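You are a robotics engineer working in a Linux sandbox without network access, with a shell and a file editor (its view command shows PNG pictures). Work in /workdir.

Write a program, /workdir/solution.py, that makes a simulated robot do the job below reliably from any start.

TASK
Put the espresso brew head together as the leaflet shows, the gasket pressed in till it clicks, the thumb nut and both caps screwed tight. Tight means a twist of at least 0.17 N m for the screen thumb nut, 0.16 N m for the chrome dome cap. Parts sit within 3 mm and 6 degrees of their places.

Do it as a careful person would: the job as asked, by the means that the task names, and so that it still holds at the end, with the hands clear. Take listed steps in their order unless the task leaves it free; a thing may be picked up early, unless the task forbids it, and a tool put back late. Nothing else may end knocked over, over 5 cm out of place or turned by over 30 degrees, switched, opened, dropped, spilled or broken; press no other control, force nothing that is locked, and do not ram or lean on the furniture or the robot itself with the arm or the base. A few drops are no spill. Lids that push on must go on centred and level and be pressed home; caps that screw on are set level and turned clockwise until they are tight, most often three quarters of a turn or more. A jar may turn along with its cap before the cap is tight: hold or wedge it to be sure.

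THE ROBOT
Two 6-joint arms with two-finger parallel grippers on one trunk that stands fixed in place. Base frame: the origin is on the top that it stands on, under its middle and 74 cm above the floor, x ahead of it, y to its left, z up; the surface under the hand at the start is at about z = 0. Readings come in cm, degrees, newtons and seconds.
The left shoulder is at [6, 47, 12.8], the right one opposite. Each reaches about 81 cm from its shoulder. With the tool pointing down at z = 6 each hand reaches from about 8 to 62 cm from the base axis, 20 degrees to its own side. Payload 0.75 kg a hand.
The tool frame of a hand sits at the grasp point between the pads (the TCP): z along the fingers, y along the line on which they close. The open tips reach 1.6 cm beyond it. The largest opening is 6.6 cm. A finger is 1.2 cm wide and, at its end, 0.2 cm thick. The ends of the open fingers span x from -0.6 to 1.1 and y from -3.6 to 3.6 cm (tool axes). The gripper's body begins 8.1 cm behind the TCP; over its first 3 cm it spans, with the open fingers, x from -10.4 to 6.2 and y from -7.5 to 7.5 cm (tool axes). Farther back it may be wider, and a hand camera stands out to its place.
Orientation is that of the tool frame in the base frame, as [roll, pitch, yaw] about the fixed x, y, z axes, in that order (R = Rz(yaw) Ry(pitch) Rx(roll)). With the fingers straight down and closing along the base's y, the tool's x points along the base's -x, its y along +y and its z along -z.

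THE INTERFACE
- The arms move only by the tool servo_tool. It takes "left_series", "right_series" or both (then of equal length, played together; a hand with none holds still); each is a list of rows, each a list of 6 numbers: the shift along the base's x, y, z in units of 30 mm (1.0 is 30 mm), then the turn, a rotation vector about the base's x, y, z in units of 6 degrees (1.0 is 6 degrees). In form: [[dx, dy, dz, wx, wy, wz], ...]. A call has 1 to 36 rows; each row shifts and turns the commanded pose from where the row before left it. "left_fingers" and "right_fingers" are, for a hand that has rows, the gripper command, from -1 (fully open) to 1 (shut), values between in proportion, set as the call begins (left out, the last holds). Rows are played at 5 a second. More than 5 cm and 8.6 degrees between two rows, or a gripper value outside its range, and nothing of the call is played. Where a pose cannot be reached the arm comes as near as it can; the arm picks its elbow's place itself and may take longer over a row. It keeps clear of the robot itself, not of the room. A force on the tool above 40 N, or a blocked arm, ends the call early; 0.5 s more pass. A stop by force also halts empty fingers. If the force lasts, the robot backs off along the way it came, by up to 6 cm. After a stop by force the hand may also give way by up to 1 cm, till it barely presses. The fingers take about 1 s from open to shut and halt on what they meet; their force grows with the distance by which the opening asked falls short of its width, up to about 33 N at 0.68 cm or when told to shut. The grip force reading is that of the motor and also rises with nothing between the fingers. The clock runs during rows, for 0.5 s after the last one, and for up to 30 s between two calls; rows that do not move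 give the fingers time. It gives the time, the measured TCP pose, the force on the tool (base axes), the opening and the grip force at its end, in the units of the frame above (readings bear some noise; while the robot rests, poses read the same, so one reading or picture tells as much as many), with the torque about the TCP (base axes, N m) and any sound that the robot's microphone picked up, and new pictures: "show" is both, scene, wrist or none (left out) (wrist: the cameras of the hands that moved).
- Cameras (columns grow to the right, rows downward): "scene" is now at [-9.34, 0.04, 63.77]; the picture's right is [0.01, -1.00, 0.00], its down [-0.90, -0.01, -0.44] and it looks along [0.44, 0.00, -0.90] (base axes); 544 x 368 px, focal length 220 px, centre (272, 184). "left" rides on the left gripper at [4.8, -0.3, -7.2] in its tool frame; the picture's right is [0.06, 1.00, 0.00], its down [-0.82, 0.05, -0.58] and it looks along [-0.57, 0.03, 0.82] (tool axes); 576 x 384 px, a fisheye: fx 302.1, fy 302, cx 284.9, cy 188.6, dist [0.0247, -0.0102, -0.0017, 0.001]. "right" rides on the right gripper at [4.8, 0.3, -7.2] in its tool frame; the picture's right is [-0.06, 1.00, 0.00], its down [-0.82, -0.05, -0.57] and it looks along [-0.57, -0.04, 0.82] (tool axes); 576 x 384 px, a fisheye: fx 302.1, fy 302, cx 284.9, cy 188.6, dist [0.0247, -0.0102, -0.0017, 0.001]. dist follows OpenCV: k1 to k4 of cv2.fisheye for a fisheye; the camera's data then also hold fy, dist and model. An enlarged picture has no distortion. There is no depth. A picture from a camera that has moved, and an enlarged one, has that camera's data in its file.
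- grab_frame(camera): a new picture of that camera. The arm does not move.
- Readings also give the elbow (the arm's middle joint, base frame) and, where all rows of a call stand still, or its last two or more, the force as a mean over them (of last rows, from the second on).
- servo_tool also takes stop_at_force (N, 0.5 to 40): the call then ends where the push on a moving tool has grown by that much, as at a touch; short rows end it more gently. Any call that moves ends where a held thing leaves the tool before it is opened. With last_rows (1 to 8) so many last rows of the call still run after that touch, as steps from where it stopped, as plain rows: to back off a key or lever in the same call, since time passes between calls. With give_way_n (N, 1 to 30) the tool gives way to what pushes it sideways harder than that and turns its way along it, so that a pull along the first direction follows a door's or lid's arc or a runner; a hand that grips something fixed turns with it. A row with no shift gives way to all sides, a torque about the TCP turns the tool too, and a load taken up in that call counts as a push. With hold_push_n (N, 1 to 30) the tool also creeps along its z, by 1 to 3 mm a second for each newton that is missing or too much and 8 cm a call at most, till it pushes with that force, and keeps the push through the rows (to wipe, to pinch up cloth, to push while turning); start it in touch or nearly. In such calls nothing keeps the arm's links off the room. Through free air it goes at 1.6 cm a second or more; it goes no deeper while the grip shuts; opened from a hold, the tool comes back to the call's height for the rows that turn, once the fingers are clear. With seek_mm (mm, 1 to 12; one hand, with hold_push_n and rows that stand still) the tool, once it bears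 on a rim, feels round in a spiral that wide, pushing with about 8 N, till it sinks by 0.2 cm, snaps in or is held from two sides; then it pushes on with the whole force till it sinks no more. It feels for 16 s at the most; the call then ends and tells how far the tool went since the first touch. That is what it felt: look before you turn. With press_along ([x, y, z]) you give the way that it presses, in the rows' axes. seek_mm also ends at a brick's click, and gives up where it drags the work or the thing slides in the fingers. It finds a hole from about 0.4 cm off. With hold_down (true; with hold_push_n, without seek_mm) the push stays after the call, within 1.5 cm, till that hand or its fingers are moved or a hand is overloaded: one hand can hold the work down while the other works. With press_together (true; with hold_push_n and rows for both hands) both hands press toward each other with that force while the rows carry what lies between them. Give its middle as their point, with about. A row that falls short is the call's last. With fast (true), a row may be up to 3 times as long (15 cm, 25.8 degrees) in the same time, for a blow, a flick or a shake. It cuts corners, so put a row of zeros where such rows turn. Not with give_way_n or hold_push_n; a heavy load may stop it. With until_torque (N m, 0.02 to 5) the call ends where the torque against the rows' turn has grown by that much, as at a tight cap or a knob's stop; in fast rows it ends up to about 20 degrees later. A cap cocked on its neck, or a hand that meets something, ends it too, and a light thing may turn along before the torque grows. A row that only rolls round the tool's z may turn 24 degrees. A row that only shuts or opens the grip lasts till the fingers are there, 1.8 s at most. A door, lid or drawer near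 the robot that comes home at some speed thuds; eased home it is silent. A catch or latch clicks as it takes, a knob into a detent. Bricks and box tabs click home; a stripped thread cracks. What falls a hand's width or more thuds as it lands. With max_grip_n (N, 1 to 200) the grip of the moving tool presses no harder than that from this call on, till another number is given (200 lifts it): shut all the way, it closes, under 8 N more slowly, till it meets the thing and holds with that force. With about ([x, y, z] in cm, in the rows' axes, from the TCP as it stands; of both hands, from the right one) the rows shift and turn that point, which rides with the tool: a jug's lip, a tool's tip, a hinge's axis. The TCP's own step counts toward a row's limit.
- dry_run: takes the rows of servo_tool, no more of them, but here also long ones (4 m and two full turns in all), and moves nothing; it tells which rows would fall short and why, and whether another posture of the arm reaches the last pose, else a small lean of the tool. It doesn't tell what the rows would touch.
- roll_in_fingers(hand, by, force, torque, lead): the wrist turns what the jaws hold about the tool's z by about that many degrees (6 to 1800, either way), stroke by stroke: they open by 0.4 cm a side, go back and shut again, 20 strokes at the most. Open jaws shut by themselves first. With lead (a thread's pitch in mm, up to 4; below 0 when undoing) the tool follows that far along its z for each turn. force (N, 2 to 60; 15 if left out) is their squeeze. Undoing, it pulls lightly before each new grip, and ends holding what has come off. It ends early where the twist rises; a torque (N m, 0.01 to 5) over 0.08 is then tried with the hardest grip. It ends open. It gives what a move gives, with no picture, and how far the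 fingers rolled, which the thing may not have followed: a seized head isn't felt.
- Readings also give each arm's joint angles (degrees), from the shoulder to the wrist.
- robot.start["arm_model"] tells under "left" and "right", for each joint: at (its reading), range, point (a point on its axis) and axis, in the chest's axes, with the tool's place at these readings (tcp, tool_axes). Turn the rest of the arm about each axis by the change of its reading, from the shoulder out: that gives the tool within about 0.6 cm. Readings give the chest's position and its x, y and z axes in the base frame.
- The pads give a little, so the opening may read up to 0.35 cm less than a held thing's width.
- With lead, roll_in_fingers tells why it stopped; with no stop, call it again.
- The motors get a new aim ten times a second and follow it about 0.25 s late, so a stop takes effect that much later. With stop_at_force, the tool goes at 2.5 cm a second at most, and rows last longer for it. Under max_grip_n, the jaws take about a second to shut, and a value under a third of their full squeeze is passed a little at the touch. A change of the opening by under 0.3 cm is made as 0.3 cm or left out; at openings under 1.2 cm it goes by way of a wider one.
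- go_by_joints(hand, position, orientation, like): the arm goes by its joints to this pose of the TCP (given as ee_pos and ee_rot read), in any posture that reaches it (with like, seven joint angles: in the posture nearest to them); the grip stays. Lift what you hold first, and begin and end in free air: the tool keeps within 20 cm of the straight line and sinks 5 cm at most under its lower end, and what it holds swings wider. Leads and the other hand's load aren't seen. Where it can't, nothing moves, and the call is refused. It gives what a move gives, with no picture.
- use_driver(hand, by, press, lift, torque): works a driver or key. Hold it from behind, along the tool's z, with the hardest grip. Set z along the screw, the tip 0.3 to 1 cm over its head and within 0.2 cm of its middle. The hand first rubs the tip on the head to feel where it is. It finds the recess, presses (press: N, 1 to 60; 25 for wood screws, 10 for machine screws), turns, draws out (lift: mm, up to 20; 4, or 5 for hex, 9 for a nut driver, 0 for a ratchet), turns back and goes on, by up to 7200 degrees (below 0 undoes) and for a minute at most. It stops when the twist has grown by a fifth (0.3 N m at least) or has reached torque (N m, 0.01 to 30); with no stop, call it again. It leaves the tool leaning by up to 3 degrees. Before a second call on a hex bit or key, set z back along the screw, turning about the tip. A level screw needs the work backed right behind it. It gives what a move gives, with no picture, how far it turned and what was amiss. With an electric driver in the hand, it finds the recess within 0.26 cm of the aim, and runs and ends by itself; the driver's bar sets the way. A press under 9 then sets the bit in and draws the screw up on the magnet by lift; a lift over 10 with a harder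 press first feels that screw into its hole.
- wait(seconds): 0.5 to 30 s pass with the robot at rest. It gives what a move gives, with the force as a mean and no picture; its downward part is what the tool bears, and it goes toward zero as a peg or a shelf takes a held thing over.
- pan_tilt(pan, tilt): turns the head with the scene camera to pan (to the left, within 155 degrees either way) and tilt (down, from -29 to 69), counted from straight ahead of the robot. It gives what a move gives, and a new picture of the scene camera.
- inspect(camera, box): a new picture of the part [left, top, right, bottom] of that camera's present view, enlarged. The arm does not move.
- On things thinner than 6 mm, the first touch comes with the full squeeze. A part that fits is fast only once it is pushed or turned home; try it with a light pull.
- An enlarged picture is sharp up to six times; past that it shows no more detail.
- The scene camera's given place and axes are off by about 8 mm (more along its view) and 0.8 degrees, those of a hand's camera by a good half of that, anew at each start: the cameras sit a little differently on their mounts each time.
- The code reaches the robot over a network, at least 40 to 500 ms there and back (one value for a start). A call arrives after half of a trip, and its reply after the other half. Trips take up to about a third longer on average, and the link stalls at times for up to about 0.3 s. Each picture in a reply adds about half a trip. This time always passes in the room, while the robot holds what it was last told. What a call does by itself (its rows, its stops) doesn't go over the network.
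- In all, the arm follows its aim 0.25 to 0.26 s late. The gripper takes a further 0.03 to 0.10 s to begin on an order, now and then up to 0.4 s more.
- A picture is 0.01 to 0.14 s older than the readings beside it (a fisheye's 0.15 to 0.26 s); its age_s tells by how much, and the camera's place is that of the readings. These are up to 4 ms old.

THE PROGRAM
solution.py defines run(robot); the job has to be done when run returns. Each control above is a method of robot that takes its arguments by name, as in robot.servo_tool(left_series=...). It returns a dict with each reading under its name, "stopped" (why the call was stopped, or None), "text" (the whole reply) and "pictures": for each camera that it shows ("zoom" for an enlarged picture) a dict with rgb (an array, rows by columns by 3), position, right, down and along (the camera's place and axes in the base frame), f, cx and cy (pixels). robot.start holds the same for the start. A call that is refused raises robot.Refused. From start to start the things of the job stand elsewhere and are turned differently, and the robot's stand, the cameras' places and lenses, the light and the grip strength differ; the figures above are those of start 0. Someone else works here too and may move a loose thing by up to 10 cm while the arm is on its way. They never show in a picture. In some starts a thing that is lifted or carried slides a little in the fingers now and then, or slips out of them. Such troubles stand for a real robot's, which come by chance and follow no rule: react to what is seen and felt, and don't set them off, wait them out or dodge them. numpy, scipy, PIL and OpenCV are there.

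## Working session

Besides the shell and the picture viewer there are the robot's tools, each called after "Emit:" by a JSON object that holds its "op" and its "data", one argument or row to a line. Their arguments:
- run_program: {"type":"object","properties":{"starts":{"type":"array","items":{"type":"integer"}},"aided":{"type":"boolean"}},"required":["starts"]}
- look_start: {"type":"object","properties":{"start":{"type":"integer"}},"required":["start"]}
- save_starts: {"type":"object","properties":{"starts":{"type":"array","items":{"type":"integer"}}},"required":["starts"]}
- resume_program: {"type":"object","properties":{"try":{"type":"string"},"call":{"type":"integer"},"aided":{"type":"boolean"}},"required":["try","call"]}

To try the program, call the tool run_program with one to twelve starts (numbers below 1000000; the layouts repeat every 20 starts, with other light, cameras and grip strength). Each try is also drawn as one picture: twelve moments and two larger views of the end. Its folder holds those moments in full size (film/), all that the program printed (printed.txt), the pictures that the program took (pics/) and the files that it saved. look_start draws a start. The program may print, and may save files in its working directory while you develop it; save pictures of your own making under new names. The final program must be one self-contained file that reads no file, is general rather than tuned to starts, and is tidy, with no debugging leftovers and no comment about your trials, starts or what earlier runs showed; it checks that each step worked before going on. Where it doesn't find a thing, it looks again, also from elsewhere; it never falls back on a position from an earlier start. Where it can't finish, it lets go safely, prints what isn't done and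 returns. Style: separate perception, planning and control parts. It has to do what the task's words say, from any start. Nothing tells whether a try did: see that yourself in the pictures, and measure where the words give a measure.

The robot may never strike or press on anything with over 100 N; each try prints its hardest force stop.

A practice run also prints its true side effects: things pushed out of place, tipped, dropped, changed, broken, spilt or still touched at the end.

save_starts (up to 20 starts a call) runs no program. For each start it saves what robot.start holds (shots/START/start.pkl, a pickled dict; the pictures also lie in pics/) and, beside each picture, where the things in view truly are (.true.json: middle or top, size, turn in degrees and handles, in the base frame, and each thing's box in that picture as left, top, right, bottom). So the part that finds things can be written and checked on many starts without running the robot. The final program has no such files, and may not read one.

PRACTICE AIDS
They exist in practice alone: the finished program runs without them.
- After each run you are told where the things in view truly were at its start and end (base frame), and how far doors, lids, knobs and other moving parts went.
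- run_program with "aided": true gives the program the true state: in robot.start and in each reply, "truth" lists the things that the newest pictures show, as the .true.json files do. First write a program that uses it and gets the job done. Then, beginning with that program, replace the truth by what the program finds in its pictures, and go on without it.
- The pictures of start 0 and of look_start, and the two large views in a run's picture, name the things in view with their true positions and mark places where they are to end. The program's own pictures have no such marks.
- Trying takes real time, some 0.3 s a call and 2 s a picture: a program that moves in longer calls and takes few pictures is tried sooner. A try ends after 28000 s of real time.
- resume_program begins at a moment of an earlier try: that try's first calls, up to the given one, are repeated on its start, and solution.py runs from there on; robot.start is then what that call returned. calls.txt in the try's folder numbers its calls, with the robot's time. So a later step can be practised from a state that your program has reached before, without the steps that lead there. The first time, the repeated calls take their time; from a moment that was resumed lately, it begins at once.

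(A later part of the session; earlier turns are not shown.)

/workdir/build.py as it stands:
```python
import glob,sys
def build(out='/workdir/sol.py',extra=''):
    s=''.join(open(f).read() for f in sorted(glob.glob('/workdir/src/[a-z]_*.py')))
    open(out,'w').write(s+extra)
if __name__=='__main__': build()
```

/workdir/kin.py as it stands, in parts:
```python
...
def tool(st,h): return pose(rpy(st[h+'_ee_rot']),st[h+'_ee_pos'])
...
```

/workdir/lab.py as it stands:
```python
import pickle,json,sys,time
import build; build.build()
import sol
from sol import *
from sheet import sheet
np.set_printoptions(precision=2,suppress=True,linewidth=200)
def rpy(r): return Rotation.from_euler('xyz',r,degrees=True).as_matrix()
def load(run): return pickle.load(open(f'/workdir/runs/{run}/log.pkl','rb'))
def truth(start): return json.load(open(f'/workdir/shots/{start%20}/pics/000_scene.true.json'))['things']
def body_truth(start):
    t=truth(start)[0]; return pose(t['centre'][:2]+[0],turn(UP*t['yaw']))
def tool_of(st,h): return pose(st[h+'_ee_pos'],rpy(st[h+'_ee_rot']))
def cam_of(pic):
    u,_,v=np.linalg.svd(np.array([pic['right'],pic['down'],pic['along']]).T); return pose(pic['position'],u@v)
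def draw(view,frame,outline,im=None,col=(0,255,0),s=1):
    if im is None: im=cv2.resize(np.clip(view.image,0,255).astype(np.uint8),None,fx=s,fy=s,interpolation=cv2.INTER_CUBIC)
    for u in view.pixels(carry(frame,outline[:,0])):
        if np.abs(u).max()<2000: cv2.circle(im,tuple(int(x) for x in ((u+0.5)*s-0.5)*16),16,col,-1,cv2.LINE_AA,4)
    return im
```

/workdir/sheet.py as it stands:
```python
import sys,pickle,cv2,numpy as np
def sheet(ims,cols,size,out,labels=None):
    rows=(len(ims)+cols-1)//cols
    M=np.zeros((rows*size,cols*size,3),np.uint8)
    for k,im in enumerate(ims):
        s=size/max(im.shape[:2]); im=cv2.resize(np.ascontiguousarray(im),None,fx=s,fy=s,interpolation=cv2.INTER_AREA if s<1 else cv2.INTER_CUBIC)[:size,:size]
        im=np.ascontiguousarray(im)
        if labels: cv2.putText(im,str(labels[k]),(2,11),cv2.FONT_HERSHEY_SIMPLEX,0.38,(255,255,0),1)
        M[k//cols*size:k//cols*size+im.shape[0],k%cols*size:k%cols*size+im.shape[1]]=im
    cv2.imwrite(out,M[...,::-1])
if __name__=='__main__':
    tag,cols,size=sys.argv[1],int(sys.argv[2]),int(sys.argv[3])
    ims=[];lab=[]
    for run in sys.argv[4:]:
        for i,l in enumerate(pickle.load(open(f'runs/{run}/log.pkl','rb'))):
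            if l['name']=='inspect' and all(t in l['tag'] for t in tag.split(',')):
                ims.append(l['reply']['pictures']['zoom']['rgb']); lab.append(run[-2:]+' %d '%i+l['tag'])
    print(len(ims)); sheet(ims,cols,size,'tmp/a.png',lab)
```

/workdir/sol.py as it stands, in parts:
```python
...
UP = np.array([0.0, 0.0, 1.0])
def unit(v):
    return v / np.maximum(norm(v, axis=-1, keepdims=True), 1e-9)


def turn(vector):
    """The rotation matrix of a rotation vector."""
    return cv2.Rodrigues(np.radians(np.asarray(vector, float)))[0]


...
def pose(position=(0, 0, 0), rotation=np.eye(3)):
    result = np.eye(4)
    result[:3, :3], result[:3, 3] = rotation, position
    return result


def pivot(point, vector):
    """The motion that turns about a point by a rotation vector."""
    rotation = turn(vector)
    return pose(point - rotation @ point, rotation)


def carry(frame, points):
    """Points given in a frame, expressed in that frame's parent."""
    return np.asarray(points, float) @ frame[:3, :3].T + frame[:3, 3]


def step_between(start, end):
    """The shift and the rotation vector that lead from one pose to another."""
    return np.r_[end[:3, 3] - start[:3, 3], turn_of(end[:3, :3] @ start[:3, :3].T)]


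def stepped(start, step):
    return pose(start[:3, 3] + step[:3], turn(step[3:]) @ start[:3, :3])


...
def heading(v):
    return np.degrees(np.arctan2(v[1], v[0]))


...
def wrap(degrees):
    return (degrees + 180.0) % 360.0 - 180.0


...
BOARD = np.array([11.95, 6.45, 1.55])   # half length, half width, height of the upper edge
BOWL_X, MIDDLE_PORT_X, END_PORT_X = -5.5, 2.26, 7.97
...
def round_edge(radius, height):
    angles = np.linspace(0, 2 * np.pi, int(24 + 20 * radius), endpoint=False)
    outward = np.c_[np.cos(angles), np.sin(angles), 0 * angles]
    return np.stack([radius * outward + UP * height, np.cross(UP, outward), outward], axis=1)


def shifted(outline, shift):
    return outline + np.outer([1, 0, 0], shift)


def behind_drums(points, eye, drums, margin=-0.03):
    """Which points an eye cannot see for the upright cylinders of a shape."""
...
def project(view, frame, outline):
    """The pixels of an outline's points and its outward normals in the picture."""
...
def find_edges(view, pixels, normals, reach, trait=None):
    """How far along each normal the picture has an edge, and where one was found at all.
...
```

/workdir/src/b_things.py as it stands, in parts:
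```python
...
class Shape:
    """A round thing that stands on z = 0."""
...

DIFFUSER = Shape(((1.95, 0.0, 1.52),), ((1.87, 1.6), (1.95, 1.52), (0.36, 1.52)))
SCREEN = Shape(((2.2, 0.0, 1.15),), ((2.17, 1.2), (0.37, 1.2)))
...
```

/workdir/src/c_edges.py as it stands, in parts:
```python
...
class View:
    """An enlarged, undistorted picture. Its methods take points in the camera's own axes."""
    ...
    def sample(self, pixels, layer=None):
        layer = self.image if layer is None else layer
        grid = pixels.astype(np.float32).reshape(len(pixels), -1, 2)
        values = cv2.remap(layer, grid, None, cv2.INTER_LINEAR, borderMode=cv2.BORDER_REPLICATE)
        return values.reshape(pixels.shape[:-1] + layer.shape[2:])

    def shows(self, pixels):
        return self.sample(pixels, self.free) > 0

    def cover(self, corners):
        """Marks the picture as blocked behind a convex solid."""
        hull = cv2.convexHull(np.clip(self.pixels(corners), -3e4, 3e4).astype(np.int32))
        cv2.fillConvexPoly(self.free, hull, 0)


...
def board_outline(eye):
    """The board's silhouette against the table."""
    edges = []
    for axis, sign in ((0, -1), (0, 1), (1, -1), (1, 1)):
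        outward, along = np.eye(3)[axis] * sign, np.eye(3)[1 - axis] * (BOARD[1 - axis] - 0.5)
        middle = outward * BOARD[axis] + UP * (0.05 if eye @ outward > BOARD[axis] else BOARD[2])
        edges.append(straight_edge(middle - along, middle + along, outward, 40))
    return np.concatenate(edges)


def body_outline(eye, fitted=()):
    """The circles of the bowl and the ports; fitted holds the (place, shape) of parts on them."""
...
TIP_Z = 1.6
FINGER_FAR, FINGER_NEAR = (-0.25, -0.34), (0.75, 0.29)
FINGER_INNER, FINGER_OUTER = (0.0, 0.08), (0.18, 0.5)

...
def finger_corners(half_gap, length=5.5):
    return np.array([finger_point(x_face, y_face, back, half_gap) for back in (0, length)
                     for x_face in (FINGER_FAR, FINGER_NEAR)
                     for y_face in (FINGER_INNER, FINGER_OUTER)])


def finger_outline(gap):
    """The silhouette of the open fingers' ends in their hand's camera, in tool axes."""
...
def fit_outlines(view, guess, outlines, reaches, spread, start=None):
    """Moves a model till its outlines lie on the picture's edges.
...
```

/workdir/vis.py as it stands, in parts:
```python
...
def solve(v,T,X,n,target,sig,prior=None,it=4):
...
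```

View /workdir/tmp/a.png

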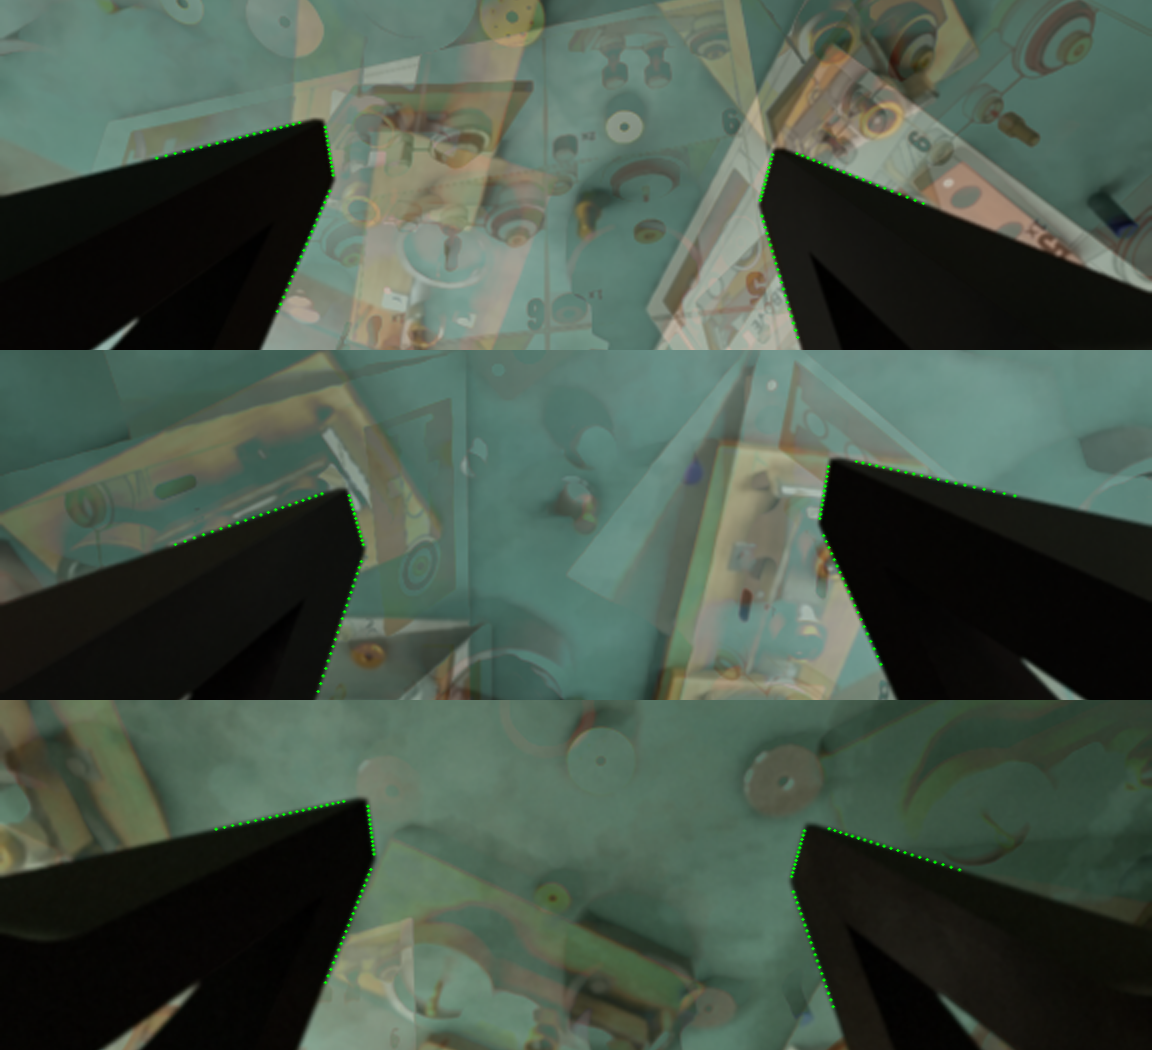

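```bash
cd /workdir && python3 - <<'EOF'
s=open('src/c_edges.py').read()
s=s.replace("(-0.25, -0.34), (0.75, 0.29)","(-0.21, -0.342), (0.78, 0.209)").replace("(0.0, 0.08), (0.18, 0.5)","(0.0, 0.091), (0.197, 0.415)")
open('src/c_edges.py','w').write(s)
EOF
cat > src/e_arm.py <<'EOF'


# ======================================================================================
# The arm model: reach, and the difference between the readings and where the hand truly is
# ======================================================================================

SHOULDERS = {"left": np.array([6.0, 47.0, 12.8]), "right": np.array([6.0, -47.0, 12.8])}
UPPER_ARM, FOREARM, HAND = 30.58, 30.0, 20.0


def skeleton(side, tool):
    """A point on each of the six joint axes, and the axes, for a pose of the tool."""
    shoulder, wrist = SHOULDERS[side], tool[:3, 3] - HAND * tool[:3, 2]
    span = norm(wrist - shoulder)
    across = unit(np.cross(UP, wrist - shoulder))
    cosine = (UPPER_ARM ** 2 + span ** 2 - FOREARM ** 2) / (2 * UPPER_ARM * span)
    rise = np.degrees(np.arccos(np.clip(cosine, -1, 1)))
    elbow = shoulder + UPPER_ARM * turn(-rise * across) @ unit(wrist - shoulder)
    forearm = unit(wrist - elbow)
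    axes = [UP, across, across, forearm, unit(np.cross(forearm, tool[:3, 2])), tool[:3, 2]]
    return np.array([shoulder, shoulder, elbow, wrist, wrist, wrist]), np.array(axes)


class ArmModel:
    """Offsets of the six joints, their sag under the arm's weight, and the camera's mount."""

    SPREAD = np.r_[[4.0] * 6, [0.8] * 4, [0.5] * 3]     # offsets, sags, the mount's turn

    def __init__(self, side, mount):
        self.side = side
        self.given_mount = mount
        self.tips_seen = inv(mount)[:3] @ [0, 0, TIP_Z, 1]
        self.errors = np.zeros(len(self.SPREAD))

    def mount(self, errors=None):
        """The camera in the tool's axes: turned as calibrated, placed as it sees the tips."""
        errors = self.errors if errors is None else errors
        rotation = turn(errors[10:]) @ self.given_mount[:3, :3]
        return pose(UP * TIP_Z - rotation @ self.tips_seen, rotation)

    def true_pose(self, reading, errors=None):
        errors = self.errors if errors is None else errors
        points, axes = skeleton(self.side, reading)
        masses = np.array([points[3], points[3], reading[:3, 3], reading[:3, 3]])
        levers = (np.cross(masses - points[1:5], -UP) * axes[1:5]).sum(1) / [50, 30, 20, 20]
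        angles = errors[:6] + np.r_[0, errors[6:10] * levers, 0]
        result = reading
        for point, axis, angle in zip(points[::-1], axes[::-1], angles[::-1]):
            result = pivot(point, axis * angle) @ result
        return result

    def reading_for(self, true):
        reading = true
        for _ in range(6):
            reading = stepped(reading, step_between(self.true_pose(reading), true))
        return reading

    def camera(self, reading, errors=None):
        return self.true_pose(reading, errors) @ self.mount(errors)


@dataclass
class Sighting:
    """The body as one hand's camera saw it."""
    model: ArmModel
    reading: np.ndarray
    fit: Fit


def calibrate(models, sightings, body):
    """Fits the arms' errors to all sightings of the body. Gives the body's pose."""
    count = len(ArmModel.SPREAD)
    floor = np.diag(np.square([0.04, 0.04, 0.04, 0.1, 0.1, 0.1]))
    weights = [np.linalg.cholesky(inv(inv(s.fit.information + 1e-3 * np.eye(6)) + floor)).T
               for s in sightings]

    def unpack(values):
        errors = dict(zip(models, values[3:].reshape(-1, count)))
        return pose((*values[:2], 0), turn(UP * values[2])), errors

    def misses(values):
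        frame, errors = unpack(values)
        result = [errors[model] / ArmModel.SPREAD for model in models]
        for sighting, weight in zip(sightings, weights):
            camera = sighting.model.camera(sighting.reading, errors[sighting.model])
            off = weight @ step_between(np.eye(4), inv(sighting.fit.frame) @ inv(camera) @ frame)
            result.append(off / (1 + off @ off / 30) ** 0.25)
        return np.concatenate(result)

    first = np.r_[body[:2, 3], heading(body[:3, 0]), np.ravel([model.errors for model in models])]
    body, errors = unpack(least_squares(misses, first, max_nfev=12, ftol=1e-3).x)
    for model in models:
        model.errors = errors[model]
    return body
EOF
cat > src/d_find.py <<'EOF'


# ======================================================================================
# Perception: finding the fingers, the body and the parts
# ======================================================================================


def find_tips(view, mount, gap):
    """The point between the open fingers' tips in the camera's axes, or None."""
    outline = finger_outline(gap)
    fit = fit_outlines(view, inv(mount), lambda eye, reach: [(outline, blackness if reach > 3 else None)],
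                       (45, 25, 12, 6, 3, 2), [0.5] * 6)
    return carry(fit.frame, UP * TIP_Z) if fit.matches[0] > 0.8 else None


def seen_from_above(view, camera, height, xs, ys, layer):
    """A layer of the picture mapped on a level plane, and where the picture shows that plane."""
    points = carry(inv(camera), np.stack(np.broadcast_arrays(xs[None], ys[:, None], height), -1))
    pixels = view.pixels(points)
    return view.sample(pixels, layer), view.shows(pixels) & (points[..., 2] > 1)


def spot_board(view, camera):
    """The best match of a wooden rectangle on the teal table: its score and its pose."""
    cell = 0.75
    xs, ys = np.arange(-15, 75, cell), np.arange(-55, 55, cell)
    red, green, blue = np.moveaxis(np.log(view.image + 10), -1, 0)
    wood = (red - green > 0.12) & (green - blue > 0.2) & (green > np.log(55))
    teal = red - green < -0.08
    layers, shown = seen_from_above(view, camera, BOARD[2], xs, ys,
                                    np.dstack([wood, teal]).astype(np.float32))
    wood, teal = np.moveaxis(layers * shown[..., None], -1, 0)
    grid = np.stack(np.meshgrid(*[np.arange(-24, 25) * cell] * 2), -1)
    best = (0.0, np.eye(4))
    for yaw in range(0, 180, 10):
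        outside = (np.abs(grid @ turn(UP * yaw)[:2, :2]) - BOARD[:2]).max(-1)
        board, border = ((band / band.sum()).astype(np.float32) for band in
                         ((-4 < outside) & (outside < -0.5), (1 < outside) & (outside < 4)))
        score = (np.clip(cv2.filter2D(wood - teal, -1, board), 0, 1)
                 * np.clip(cv2.filter2D(teal - wood, -1, border), 0, 1))
        row, column = np.unravel_index(score.argmax(), score.shape)
        if score.max() > best[0]:
            best = (score.max(), pose((xs[column], ys[row], 0), turn(UP * yaw)))
    return best


def fit_body(view, guess, spread, reaches, fitted=(), hides=None):
    """Fits the board's and the brew head's edges. hides(points) tells what the hand's load hides."""
    def outlines(eye, reach):
        found = [(board_outline(eye), woodiness if reach > 3 else None)]
        if reach <= 6:
            found.append((body_outline(eye, fitted), None))
        return found if hides is None else [(o[~hides(o[:, 0])], trait) for o, trait in found]

    return fit_outlines(view, guess, outlines, reaches, spread)


def find_body(view, guess):
    """Fits the body from a rough guess that may be end for end. Gives None if nothing fits."""
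    spread = [4, 4, 4, 6, 6, 10]
    board = fit_body(view, guess, spread, (110, 80, 50, 30, 15, 8)).frame
    fits = [fit_body(view, board @ pivot(UP, UP * yaw), spread, (8, 6, 4, 3, 2)) for yaw in (0, 180)]
    worse, better = sorted(fits, key=lambda fit: fit.matches[1])
    sure = better.matches[0] > 0.6 and better.matches[1] > max(0.5, worse.matches[1] + 0.15)
    return better if sure else None
EOF
cat > u3.py <<'EOF'
from lab import *
def mkview(l,h,model=None):
    v=View(l['reply']['pictures']['zoom'])
    if model is not None:
        for s in(-1,1): v.cover(carry(inv(model.mount()),finger_corners(s*l['state'][h+'_finger_gap']/2)))
    return v
if __name__=='__main__':
  out={}
  for st in range(20,30):
    L=load(f'010_start{st}'); B=body_truth(st); models={}; S=[]
    for h in('left','right'):
        sv=[l for l in L if l['tag']=='survey '+h]
        m=ArmModel(h,inv(tool_of(sv[0]['state'],h))@cam_of(sv[0]['reply']['pictures']['zoom'])); models[h]=m
        tips=[find_tips(mkview(l,h),m.given_mount,l['state'][h+'_finger_gap']) for l in sv]
        ok=[t for t in tips if t is not None]; m.tips_seen=np.median(ok,0)
        t=time.time()
        sp=[spot_board(mkview(l,h,m),m.camera(tool_of(l['state'],h))) for l in sv]
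        print(st,h,'tips',len(ok),np.ptp(ok,axis=0),'spots',' '.join('%.2f(%.0f,%.0f)'%(s,norm((p-B)[:3,3]),wrap(2*(heading(p[:3,0])-heading(B[:3,0])))/2) for s,p in sp),end=' | ')
        g=max(sp,key=lambda x:x[0])[1]
        for l in L:
            if l['tag']=='body '+h:
                r=tool_of(l['state'],h); f=find_body(mkview(l,h,m),inv(m.camera(r))@g)
                if f is None: print('None',end=' '); continue
                W=m.camera(r)@f.frame
                print('%.2f/%.2f%s'%(*f.matches,'' if W[:3,0]@B[:3,0]>0.9 else 'FLIP'),end=' '); S.append(Sighting(m,r,f)); S[-1].l=l
        print('%.1fs'%(time.time()-t))
    t=time.time(); body=calibrate(list(models.values()),S,S[0].model.camera(S[0].reading)@S[0].fit.frame)
    E=np.array([step_between(np.eye(4),inv(s.fit.frame)@inv(s.model.camera(s.reading))@body) for s in S])
    print('  body err',step_between(B,body)[[0,1,5]],'rms',E.std(0),'max',abs(E).max(0),'%.1fs'%(time.time()-t))
    for m in models.values(): print('   ',m.errors)
    out[st]=(models,body,S)
  pickle.dump(out,open('tmp/cal.pkl','wb'))
EOF
python3 u3.py
```

```text
20 left tips 4 [0.   0.01 0.  ] spots 0.62(6,-7) 0.61(4,3) 0.69(4,-7) 0.18(5,3) | 0.91/0.85 0.84/0.85 0.88/0.77 None 0.5s
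20 right tips 4 [0.01 0.01 0.01] spots 0.58(2,3) 0.46(2,3) 0.30(2,3) 0.10(58,13) | None 0.87/0.70 0.92/0.71 0.91/0.70 0.5s
  body err [ 0.27 -0.28 -0.29] rms [0.03 0.02 0.05 0.18 0.18 0.09] max [0.05 0.04 0.08 0.34 0.35 0.19] 0.6s
    [ 1.98 -0.36  0.75 -5.57 -1.67 -1.57 -0.29  0.1  -0.12 -0.91  0.   -0.09 -0.02]
    [-0.72 -0.37  0.51 -0.68  0.88  2.26  0.54 -0.21  0.07  0.75 -0.06  0.13  0.04]
21 left tips 4 [0.01 0.01 0.02] spots 0.57(5,3) 0.52(3,3) 0.17(3,-7) 0.08(4,-7) | 0.87/0.73 None 0.87/0.63 0.84/0.58 0.5s
21 right tips 4 [0.01 0.   0.01] spots 0.63(1,3) 0.65(2,3) 0.61(1,3) 0.46(2,3) | 0.93/0.74 None 0.85/0.70 0.99/0.72 0.5s
  body err [ 0.68 -0.2  -1.11] rms [0.04 0.02 0.05 0.18 0.19 0.1 ] max [0.06 0.04 0.09 0.33 0.33 0.21] 0.4s
    [ 0.41 -0.76  0.89 -1.73 -2.99 -1.5   0.43  0.08  0.32  0.71  0.36  0.05 -0.02]
    [-2.05 -0.24  0.37  1.93  0.88  0.59  0.03  0.15  0.5   0.84 -0.2   0.52  0.01]
22 left tips 4 [0.   0.   0.01] spots 0.28(3,2) 0.22(1,2) 0.10(2,-8) 0.07(1,2) | 0.92/0.72 0.74/0.80 0.88/0.75 0.80/0.71 0.5s
22 right tips 4 [0. 0. 0.] spots 0.63(3,2) 0.61(2,2) 0.41(2,2) 0.35(2,2) | 0.99/0.85 0.94/0.73 0.89/0.75 0.91/0.80 0.4s
  body err [ 0.19  0.09 -0.03] rms [0.01 0.02 0.03 0.14 0.15 0.16] max [0.03 0.04 0.07 0.23 0.27 0.33] 0.7s
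    [-0.43  0.39  0.95  1.54 -0.4  -2.3  -0.28 -0.87  0.18 -0.19  0.25  0.22 -0.04]
    [-1.52  0.1   0.05  2.54  1.21  0.57 -0.13 -0.05 -0.16  0.34 -0.11 -0.42  0.01]
23 left tips 4 [0.   0.   0.01] spots 0.35(5,6) 0.34(1,6) 0.53(4,-4) 0.12(2,-4) | 0.81/0.79 0.78/0.79 None None 0.5s
23 right tips 4 [0.   0.   0.01] spots 0.56(1,-4) 0.49(1,-4) 0.53(2,-4) 0.16(1,-4) | 0.95/0.72 0.83/0.71 0.86/0.71 0.85/0.64 0.5s
  body err [ 1.18  0.14 -0.13] rms [0.04 0.03 0.05 0.13 0.12 0.09] max [0.07 0.05 0.12 0.29 0.26 0.19] 0.7s
    [-1.08  1.96 -1.24  4.69 -1.82 -0.16 -0.56 -0.07 -0.59 -0.24  0.44  0.27 -0.  ]
    [ 0.3   0.82 -0.02 -1.34 -2.31 -0.49 -0.08 -0.28 -0.42  0.07  0.66 -0.21 -0.01]
24 left tips 4 [0.01 0.01 0.02] spots 0.61(2,0) 0.67(2,0) 0.23(1,0) 0.09(2,0) | 0.89/0.76 0.85/0.75 0.89/0.62 0.82/0.57 0.5s
24 right tips 4 [0.   0.   0.01] spots 0.70(2,0) 0.69(2,0) 0.60(3,0) 0.48(1,0) | 0.99/0.76 0.78/0.79 0.85/0.79 0.96/0.72 0.5s
  body err [0.71 0.24 0.46] rms [0.04 0.04 0.04 0.21 0.12 0.1 ] max [0.09 0.07 0.11 0.34 0.25 0.2 ] 0.6s
    [ 0.79 -0.2   0.66  0.24 -0.16  2.2   0.35 -0.29 -0.04  0.72 -0.39  0.25  0.03]
    [-0.02 -0.04  0.52  1.16 -2.74 -2.15  0.08 -0.16 -0.39  0.38  0.2   0.3  -0.03]
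25 left tips 4 [0.01 0.01 0.01] spots 0.53(3,1) 0.54(1,1) 0.09(1,1) 0.35(2,1) | 0.88/0.69 0.84/0.72 0.74/0.74 0.89/0.68 0.5s
25 right tips 4 [0.   0.01 0.01] spots 0.64(1,1) 0.59(1,1) 0.14(2,1) 0.35(1,1) | 0.84/0.68 0.83/0.60 0.86/0.60 0.91/0.62 0.5s
  body err [-0.3   0.21  0.63] rms [0.05 0.03 0.04 0.12 0.24 0.13] max [0.09 0.05 0.07 0.29 0.36 0.21] 0.6s
    [ 1.18 -1.26  1.02 -2.12  0.84  1.85  0.78 -0.23  0.32  0.64  0.36 -0.29  0.03]
    [ 0.69 -0.37 -0.04 -0.78 -0.37  1.05  0.49  0.12  0.39  0.98 -0.35 -0.04  0.02]
26 left tips 4 [0. 0. 0.] spots 0.37(7,3) 0.50(4,3) 0.12(2,13) 0.07(12,13) | 0.78/0.76 None None None 0.5s
26 right tips 4 [0. 0. 0.] spots 0.59(4,-7) 0.71(3,-7) 0.36(2,-7) 0.44(3,-7) | None 0.63/0.74 0.97/0.75 0.95/0.76 0.5s
  body err [-0.65  0.35 -0.1 ] rms [0.03 0.03 0.04 0.17 0.08 0.01] max [0.05 0.05 0.05 0.36 0.17 0.02] 0.5s
    [-2.07 -0.27  1.21  5.17  0.52  3.36 -0.01  0.05  0.    0.   -0.08 -0.02  0.05]
    [-0.76 -0.62 -0.03  3.41  1.16 -2.02  0.44  0.14 -0.08 -0.05 -0.52 -0.22 -0.03]
27 left tips 4 [0. 0. 0.] spots 0.51(4,4) 0.59(3,4) 0.19(3,4) 0.10(3,4) | 0.92/0.76 0.85/0.62 0.88/0.68 0.90/0.64 0.4s
27 right tips 4 [0.   0.   0.01] spots 0.69(2,4) 0.79(2,4) 0.41(2,4) 0.51(2,4) | 0.67/0.60 0.86/0.69 0.97/0.79 0.86/0.76 0.5s
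  body err [-0.08 -0.03 -0.22] rms [0.05 0.06 0.1  0.31 0.37 0.22] max [0.09 0.09 0.14 0.68 0.67 0.55] 0.6s
    [ 0.31 -1.26  0.81 -1.48 -1.19  1.62  0.74  0.08  0.22  1.03  0.19 -0.41  0.03]
    [-0.95 -1.19  0.57  2.05  0.65 -1.56  1.18 -0.15 -0.53  0.06  0.16  0.24 -0.02]
28 left tips 4 [0.01 0.   0.01] spots 0.46(1,4) 0.53(2,-6) 0.04(1,4) 0.11(21,-86) | 0.90/0.68 0.84/0.66 0.79/0.65 0.88/0.64 0.5s
28 right tips 4 [0.01 0.   0.  ] spots 0.71(0,4) 0.75(1,4) 0.36(1,-6) 0.73(1,4) | 0.78/0.63 0.67/0.70 0.89/0.72 0.83/0.68 0.4s
  body err [-0.19  0.32  0.86] rms [0.07 0.04 0.1  0.28 0.29 0.19] max [0.15 0.06 0.2  0.61 0.63 0.4 ] 0.6s
    [ 0.61 -0.78  0.07 -0.72  2.11 -2.04  0.63 -0.09  0.68  0.99  0.21  0.   -0.03]
    [ 0.82 -0.83  1.26 -0.15 -1.39 -1.51  0.54 -0.43  0.15  0.41  0.08  0.07 -0.02]
29 left tips 4 [0.   0.01 0.  ] spots 0.50(4,-2) 0.55(3,-2) 0.29(3,-2) 0.40(3,-2) | 0.91/0.80 0.69/0.74 0.87/0.76 0.81/0.69 0.5s
29 right tips 4 [0.   0.   0.01] spots 0.61(3,8) 0.64(1,-2) 0.24(1,-2) 0.21(2,8) | 0.76/0.75 0.85/0.73 0.87/0.73 None 0.5s
  body err [ 0.3  -0.22  0.24] rms [0.04 0.06 0.02 0.22 0.18 0.27] max [0.07 0.08 0.06 0.34 0.27 0.53] 0.5s
    [ 1.22  0.11  0.1  -3.06  0.01  1.43  0.02 -0.29  0.39  0.11  0.04 -0.13  0.02]
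    [-1.11 -0.58  0.78  2.04 -0.02  0.72  0.17 -0.18  0.12 -0.51  0.1  -0.07  0.01]
```

```bash
cd /workdir && cat > u4.py <<'EOF'
from lab import *
out=pickle.load(open('tmp/cal.pkl','rb'))
from u3 import mkview
def tomo(items,rs,zs,n=48):
    A=np.zeros((len(zs),len(rs)));C=A*0
    a=np.arange(n)*2*np.pi/n; o=np.c_[np.cos(a),np.sin(a),0*a]
    for v,F in items:
        gx=cv2.Sobel(v.image,cv2.CV_32F,1,0)/8; gy=cv2.Sobel(v.image,cv2.CV_32F,0,1)/8
        P=rs[None,:,None,None]*o[None,None]+zs[:,None,None,None]*UP
        u=v.pixels(carry(F,P)); t=np.roll(u,1,2)-np.roll(u,-1,2); nn=unit(np.stack([t[...,1],-t[...,0]],-1))
        g=norm(v.sample(u,gx)*nn[...,:1]+v.sample(u,gy)*nn[...,1:],axis=-1); ok=v.shows(u)
        A+=(np.sqrt(g)*ok).sum(-1); C+=ok.sum(-1)
    return A/np.maximum(C,1)
def show(A,rs,zs,s=3):
    im=cv2.applyColorMap(np.clip((A-A.min())/np.ptp(A)*255,0,255).astype(np.uint8),cv2.COLORMAP_TURBO); im=cv2.resize(im,None,fx=s,fy=s,interpolation=cv2.INTER_CUBIC)[::-1].copy()
    from scipy.ndimage import maximum_filter
    pk=np.argwhere((A==maximum_filter(A,5))&(A>A.min()+0.4*np.ptp(A)))
    print([(round(float(rs[j]),3),round(float(zs[i]),2),round(float(A[i,j]),2)) for i,j in sorted(pk,key=lambda p:-A[p[0],p[1]])[:10]])
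    for z in np.arange(np.ceil(zs[0]*2)/2,zs[-1],0.5): cv2.putText(im,'%.1f'%z,(0,int(im.shape[0]-(z-zs[0])/(zs[1]-zs[0])*s)),0,0.35,(255,255,255))
    for r in np.arange(np.ceil(rs[0]*2)/2,rs[-1],0.5): cv2.putText(im,'|%.1f'%r,(int((r-rs[0])/(rs[1]-rs[0])*s),10),0,0.35,(255,255,255))
    return im
if __name__=='__main__':
    items=[(mkview(s.l,s.model.side,s.model),s.fit.frame) for st in out for s in out[st][2]]
    ims=[]
    for x,r0,z0 in((BOWL_X,2.0,4.2),(MIDDLE_PORT_X,0.1,5.4),(END_PORT_X,0.1,5.4)):
        rs=np.arange(0,1.9,0.0125)+r0; zs=np.arange(0,2.4,0.025)+z0
        ims.append(show(tomo([(v,F@pose((x,0,0))) for v,F in items],rs,zs),rs,zs))
    cv2.imwrite('tmp/a.png',np.hstack(ims))
EOF
time python3 u4.py
```

```text
[(3.538, 5.65, 5.61), (2.913, 5.68, 4.94), (2.837, 5.58, 4.93), (3.3, 4.95, 3.44), (3.25, 4.8, 3.39), (3.213, 4.7, 3.39), (3.038, 4.73, 3.3), (2.962, 4.9, 3.29), (2.837, 5.12, 3.28), (3.588, 4.95, 3.18)]
[(0.963, 7.15, 5.52), (1.05, 7.28, 5.37), (1.538, 6.5, 4.97), (0.763, 6.8, 4.72), (1.088, 6.4, 4.39), (1.013, 6.3, 4.38), (1.288, 6.0, 4.25), (0.513, 7.78, 3.88), (0.775, 5.53, 3.56), (0.875, 5.62, 3.56)]
[(0.725, 7.18, 5.64), (0.812, 7.33, 5.4), (1.538, 6.55, 5.3), (1.1, 7.3, 5.1), (1.2, 7.18, 4.82), (0.625, 6.8, 4.77), (1.588, 6.38, 4.75), (0.537, 6.65, 4.41), (0.588, 6.6, 4.4), (1.225, 6.65, 4.16)]
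real	0m26.875s
user	0m25.706s
sys	0m1.535s
```

View /workdir/tmp/a.png

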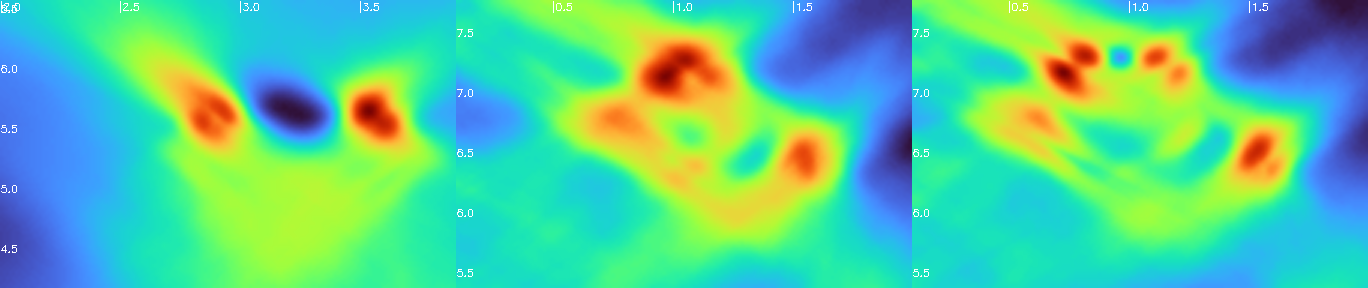

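```bash
cd /workdir && cat > bundle.py <<'EOF'
from lab import *
def bundle(items,m,sig,circles,reaches=(2,1.5,1.5),extra=None,prior=None):
    """items: [view,frame,(guess,spread)]; circles(m)->list of (x,r,z); occl via extra"""
    m=np.array(m,float); m0=m.copy()
    for w in reaches:
        S=np.diag(1/np.square(sig)); g=S@(m-m0); keep=[]; R=[]; hit=np.zeros(len(circles(m)));tot=hit*0
        for it in items:
            v,F=it[:2]; eye=inv(F)[:3,3]; obs=[]
            for k,(x,r,z) in enumerate(circles(m)):
                o=round_edge(r,z); o=shifted(o,[x,0,0]); o=o[extra(o[:,0],eye,it)]
                if len(o)==0: continue
                u,n=project(v,F,o); off,ok=find_edges(v,u,n,w); ok&=v.shows(u)&(abs(off)<w+.3); hit[k]+=ok.sum(); tot[k]+=v.shows(u).sum()
                obs.append((k,o[ok,2],n[ok],(u+off[:,None]*n)[ok]))
            fixed=prior(it,w) if prior else (np.zeros((0,3)),np.zeros((0,2)),np.zeros((0,2)))
            N=np.vstack([o[2] for o in obs]+[fixed[1]]);T=np.vstack([o[3] for o in obs]+[fixed[2]])
            def res(m,d):
                C=circles(m); X=np.vstack([o*C[k][1]+[C[k][0],0,C[k][2]] for k,o,_,_ in obs]+[fixed[0]])
                return ((v.pixels(carry(F@stepped(np.eye(4),d),X))-T)*N).sum(1)
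            r=res(m,np.zeros(6)); Jm=np.array([(res(m+1e-4*e,np.zeros(6))-r)/1e-4 for e in np.eye(len(m))]).T; Jd=np.array([(res(m,1e-4*e)-r)/1e-4 for e in np.eye(6)]).T
            wt=0.2/(0.36+r**2); A=(Jd*wt[:,None]).T@Jd+1e-3*np.eye(6); B=(Jd*wt[:,None]).T@Jm; b=(Jd*wt[:,None]).T@r
            if len(it)>2:
                P=np.diag(1/np.square(it[3])); A+=P; b+=P@step_between(np.eye(4),inv(it[2])@F)
            S+=(Jm*wt[:,None]).T@Jm-B.T@inv(A)@B; g+=(Jm*wt[:,None]).T@r-B.T@inv(A)@b; keep.append((A,B,b)); R.append(r)
        dm=-np.linalg.solve(S,g); m+=dm
        for it,(A,B,b) in zip(items,keep): it[1]=it[1]@stepped(np.eye(4),-inv(A)@(b+B@dm))
        print(w,m.round(3).tolist(),'med %.2f'%np.median(abs(np.concatenate(R))),'hit',hit/np.maximum(tot,1))
    return m
EOF
cat > u5.py <<'EOF'
from bundle import *
from u3 import mkview
out=pickle.load(open('tmp/cal.pkl','rb'))
items=[[mkview(s.l,s.model.side,s.model),s.fit.frame] for st in out for s in out[st][2]]
m=[-5.5,2.26,7.97, 3.6,5.58,3.53,5.67,2.92,2.84, 1.2,7.18,1.1,7.3, 1.04,0.95, 0.82,0.73, 1.54,6.52,1.6,6.42]
def circles(m):
    xb,x1,x2,ro,z0,ro2,z1,ri2,ri,n0,nz0,n1,nz1,a1,a0,b1,b0,s1,sz1,s0,sz0=m
    return [(xb,ro,z0),(xb,ro2,z1),(xb,ri2,z1),(xb,ri,z0)]+[(x1,a1,nz1),(x1,a0,nz0),(x2,b1,nz1),(x2,b0,nz0)]+[(x,r,z) for x in(x1,x2) for r,z in((n0,nz0),(n1,nz1),(s1,sz1),(s0,sz0))]
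def vis(P,eye,it):
    ok=np.ones(len(P),bool)
    for x in(2.26,7.97): ok&=~behind_drums(P-[x,0,0],eye-[x,0,0],((1.6,5,6.42),(1.2,6.4,7.18)))|(P[:,2]>7.1)
    return ok
def board(it,w):
    o=board_outline(inv(it[1])[:3,3]); o=o[carry(it[1],o[:,0])[:,2]>2]; u,n=project(it[0],it[1],o); off,ok=find_edges(it[0],u,n,3); ok&=it[0].shows(u)
    return o[ok,0],n[ok],(u+off[:,None]*n)[ok]
m=bundle(items,m,[.1]*len(m),circles,(2,1.5,1.5,1.5,1.5,1.5,1.5,1.5),vis,board)
# board residuals by class
R={}
for v,F in items:
    o=board_outline(inv(F)[:3,3]); u,n=project(v,F,o); off,ok=find_edges(v,u,n,3); ok&=v.shows(u); sc=carry(F,o[:,0])[:,2]/v.focal
    for k in range(4):
        s=slice(40*k,40*k+40)
        if ok[s].sum()>10: R.setdefault((k//2,o[s][0,0,2]),[]).append(np.median((off*sc)[s][ok[s]]))
for k in R: print(k,len(R[k]),'%.3f %.3f'%(np.mean(R[k]),np.std(R[k])))
v,F=items[0]; im=draw(v,F,np.concatenate([board_outline(inv(F)[:3,3])]+[shifted(round_edge(r,z),[x,0,0]) for x,r,z in circles(m)]),s=2); cv2.imwrite('tmp/a.png',im[...,::-1])
EOF
time python3 u5.py
```

```text
2 [-5.506, 2.25, 7.983, 3.593, 5.575, 3.533, 5.665, 2.916, 2.842, 1.199, 7.162, 1.1, 7.288, 1.042, 0.954, 0.82, 0.731, 1.539, 6.504, 1.594, 6.402] med 0.55 hit [0.97 0.97 0.92 0.92 0.96 0.92 0.9  0.92 0.92 0.94 0.93 0.93 0.92 0.91 0.96 0.93]
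1.5 [-5.51, 2.242, 7.992, 3.593, 5.568, 3.533, 5.664, 2.917, 2.842, 1.199, 7.151, 1.098, 7.282, 1.046, 0.956, 0.824, 0.731, 1.537, 6.497, 1.594, 6.387] med 0.48 hit [0.94 0.96 0.89 0.88 0.9  0.88 0.84 0.88 0.88 0.88 0.89 0.89 0.89 0.88 0.93 0.89]
1.5 [-5.511, 2.236, 7.997, 3.595, 5.563, 3.532, 5.665, 2.919, 2.841, 1.199, 7.143, 1.097, 7.277, 1.049, 0.955, 0.827, 0.732, 1.535, 6.492, 1.595, 6.374] med 0.45 hit [0.94 0.96 0.89 0.88 0.91 0.89 0.83 0.88 0.88 0.88 0.9  0.89 0.9  0.88 0.93 0.89]
1.5 [-5.512, 2.229, 8.002, 3.596, 5.56, 3.531, 5.665, 2.921, 2.84, 1.2, 7.137, 1.095, 7.272, 1.051, 0.952, 0.829, 0.732, 1.532, 6.487, 1.595, 6.362] med 0.43 hit [0.93 0.96 0.88 0.87 0.92 0.89 0.84 0.89 0.88 0.9  0.9  0.9  0.9  0.88 0.93 0.89]
1.5 [-5.511, 2.224, 8.006, 3.598, 5.558, 3.53, 5.666, 2.923, 2.839, 1.2, 7.133, 1.094, 7.268, 1.052, 0.948, 0.831, 0.733, 1.53, 6.482, 1.597, 6.351] med 0.40 hit [0.93 0.96 0.88 0.87 0.92 0.89 0.83 0.9  0.87 0.9  0.9  0.9  0.9  0.88 0.93 0.9 ]
1.5 [-5.51, 2.218, 8.008, 3.599, 5.557, 3.529, 5.666, 2.925, 2.838, 1.201, 7.13, 1.093, 7.265, 1.053, 0.944, 0.832, 0.733, 1.527, 6.477, 1.599, 6.343] med 0.39 hit [0.92 0.96 0.88 0.86 0.93 0.88 0.83 0.9  0.87 0.91 0.9  0.89 0.91 0.88 0.93 0.89]
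1.5 [-5.51, 2.213, 8.01, 3.6, 5.556, 3.528, 5.665, 2.926, 2.837, 1.201, 7.129, 1.092, 7.263, 1.054, 0.941, 0.833, 0.733, 1.524, 6.472, 1.601, 6.339] med 0.37 hit [0.92 0.95 0.88 0.86 0.93 0.88 0.83 0.91 0.87 0.92 0.9  0.88 0.91 0.88 0.93 0.89]
1.5 [-5.509, 2.209, 8.011, 3.601, 5.556, 3.527, 5.665, 2.927, 2.836, 1.202, 7.128, 1.091, 7.261, 1.054, 0.938, 0.834, 0.733, 1.522, 6.468, 1.602, 6.339] med 0.36 hit [0.92 0.95 0.88 0.86 0.93 0.88 0.83 0.91 0.87 0.92 0.9  0.88 0.91 0.88 0.92 0.89]
(0, np.float64(1.55)) 101 -0.000 0.023
(1, np.float64(1.55)) 91 -0.001 0.017
(1, np.float64(0.05)) 47 -0.011 0.036
(0, np.float64(0.05)) 36 0.001 0.013
real	0m9.003s
user	0m8.520s
sys	0m0.298s
```

```bash
cd /workdir && python3 - <<'EOF'
s=open('src/b_things.py').read()
a=s.index('BOARD = '); b=s.index('DIFFUSER =')
s=s[:a]+'''BOARD = np.array([11.95, 6.45, 1.58])   # half length, half width, height of the upper edge
BOWL_X, MIDDLE_PORT_X, END_PORT_X = -5.5, 2.2, 8.0
NECK = ((1.2, 6.5, 7.17),)
NECK_RIMS = ((1.6, 6.38), (1.52, 6.5), (1.2, 7.17), (1.09, 7.3))
BODY = (
    (BOWL_X, Shape(((3.6, 4.4, 5.59),), ((3.6, 5.59), (3.53, 5.7), (2.93, 5.7), (2.84, 5.59)))),
    (BOWL_X, Shape(((0.3, 5.6, 8.1),), ())),
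    (MIDDLE_PORT_X, Shape(NECK, NECK_RIMS + ((1.05, 7.3), (0.93, 7.17)))),
    (END_PORT_X, Shape(NECK, NECK_RIMS + ((0.83, 7.3), (0.73, 7.17)))),
)

'''+s[b:]
open('src/b_things.py','w').write(s)
s=open('src/c_edges.py').read()
s=s.replace("UP * (0.05 if eye @ outward","UP * (0.08 if eye @ outward")
open('src/c_edges.py','w').write(s)
s=open('src/d_find.py').read()
s=s.replace("(8, 6, 4, 3, 2))","(8, 6, 4, 3, 2, 1.5))").replace("(110, 80, 50, 30, 15, 8)","(60, 40, 25, 15, 8)")
open('src/d_find.py','w').write(s)
s=open('u3.py').read()
s=s.replace("f=find_body(mkview(l,h,m),inv(m.camera(r))@g)","v=mkview(l,h,m); sc,g=spot_board(v,m.camera(r)); f=find_body(v,inv(m.camera(r))@g)")
s=s.replace("""print(st,h,'tips',len(ok),np.ptp(ok,axis=0),'spots',' '.join('%.2f(%.0f,%.0f)'%(s,norm((p-B)[:3,3]),wrap(2*(heading(p[:3,0])-heading(B[:3,0])))/2) for s,p in sp),end=' | ')""","print(st,h,end=' ')")
s=s.replace("    for m in models.values(): print('   ',m.errors)\n","")
open('u3.py','w').write(s)
EOF
python3 u3.py
```

```text
20 left 0.91/0.72 0.85/0.74 0.97/0.81 None 0.8s
20 right None 0.88/0.81 0.92/0.78 0.91/0.84 0.8s
  body err [ 0.03 -0.25  0.02] rms [0.04 0.03 0.03 0.19 0.14 0.07] max [0.07 0.05 0.06 0.31 0.31 0.14] 0.5s
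21 left 0.87/0.76 None 0.85/0.77 0.84/0.81 0.8s
21 right 0.97/0.80 None 0.87/0.84 0.99/0.85 0.9s
  body err [ 0.59 -0.33 -0.86] rms [0.04 0.01 0.03 0.09 0.17 0.12] max [0.07 0.03 0.04 0.13 0.27 0.19] 0.5s
22 left 0.91/0.78 None 0.93/0.86 0.85/0.87 0.9s
22 right 0.99/0.82 0.95/0.83 0.89/0.84 0.94/0.84 0.7s
  body err [-0.01  0.24  0.19] rms [0.01 0.02 0.02 0.11 0.07 0.14] max [0.02 0.03 0.04 0.18 0.14 0.24] 0.7s
23 left 0.74/0.78 None None 0.71/0.85 0.8s
23 right 0.97/0.72 0.94/0.81 0.86/0.75 0.87/0.81 0.7s
  body err [ 1.27  0.28 -0.03] rms [0.04 0.03 0.04 0.11 0.1  0.04] max [0.08 0.05 0.09 0.24 0.24 0.08] 0.6s
24 left 0.87/0.79 0.88/0.68 0.86/0.81 0.83/0.75 0.8s
24 right 1.00/0.77 0.86/0.81 0.86/0.87 0.94/0.80 0.8s
  body err [0.74 0.24 0.59] rms [0.03 0.04 0.02 0.24 0.08 0.04] max [0.06 0.07 0.04 0.41 0.15 0.08] 0.6s
25 left 0.89/0.79 0.83/0.77 0.65/0.84 0.88/0.83 0.8s
25 right 0.84/0.80 0.83/0.86 0.75/0.85 0.91/0.86 0.8s
  body err [-0.19  0.1   0.65] rms [0.04 0.02 0.03 0.06 0.18 0.11] max [0.08 0.03 0.04 0.12 0.32 0.17] 0.6s
26 left 0.85/0.84 None 0.89/0.85 None 0.8s
26 right None 0.81/0.86 0.96/0.80 0.95/0.85 0.8s
  body err [-0.54  0.36 -0.41] rms [0.02 0.03 0.03 0.15 0.05 0.12] max [0.05 0.05 0.05 0.35 0.12 0.18] 0.5s
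27 left 0.93/0.87 0.63/0.77 0.78/0.87 0.92/0.85 0.8s
27 right 0.82/0.63 0.83/0.87 0.97/0.87 0.86/0.86 0.8s
  body err [-0.15 -0.12 -0.35] rms [0.05 0.03 0.06 0.38 0.25 0.16] max [0.08 0.04 0.14 0.88 0.6  0.32] 0.5s
28 left 0.90/0.88 0.64/0.80 0.64/0.89 0.91/0.83 0.7s
28 right 0.92/0.61 0.84/0.82 0.86/0.73 0.89/0.83 0.6s
  body err [-0.08  0.5   0.77] rms [0.06 0.03 0.06 0.32 0.16 0.11] max [0.11 0.07 0.11 0.75 0.28 0.18] 0.5s
29 left 0.94/0.80 0.84/0.80 0.89/0.83 0.81/0.86 0.6s
29 right 0.79/0.83 0.66/0.89 0.86/0.88 None 0.7s
  body err [ 0.2  -0.25  0.28] rms [0.04 0.05 0.02 0.19 0.14 0.17] max [0.06 0.07 0.06 0.28 0.25 0.37] 0.5s
```

```bash
cd /workdir && cat > u6.py <<'EOF'
from lab import *
from u3 import mkview
out=pickle.load(open('tmp/cal.pkl','rb'))
ims=[];lab=[]
for st in out:
    models,body,S=out[st]
    for l in load(f'010_start{st}'):
        if not l['tag'].startswith('body'): continue
        h=l['tag'][5:]; m=models[h]; r=tool_of(l['state'],h); v=mkview(l,h,m); m0=ArmModel(h,m.given_mount); m0.tips_seen=m.tips_seen
        sc,g=spot_board(v,m0.camera(r)); g=inv(m0.camera(r))@g
        f=find_body(v,g)
        if f is None or f.matches[0]<0.67:
            spread = [4, 4, 4, 6, 6, 10]
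            b=fit_body(v,g,spread,(60,40,25,15,8)).frame
            fits = [fit_body(v, b @ pivot(UP, UP * yaw), spread, (8, 6, 4, 3, 2,1.5)) for yaw in (0, 180)]
            f=max(fits,key=lambda f:f.matches[1]); e=inv(f.frame)[:3,3]
            im=draw(v,g,board_outline(inv(g)[:3,3]),col=(255,0,0)); ims.append(draw(v,f.frame,np.concatenate([board_outline(e),body_outline(e)]),im)); lab.append('%d %.2f '%(st,sc)+str(np.round([f.matches for f in fits],2).ravel()))
sheet(ims[:15],5,320,'tmp/a.png',lab)
EOF
python3 u6.py
```

```text
(no output)
```

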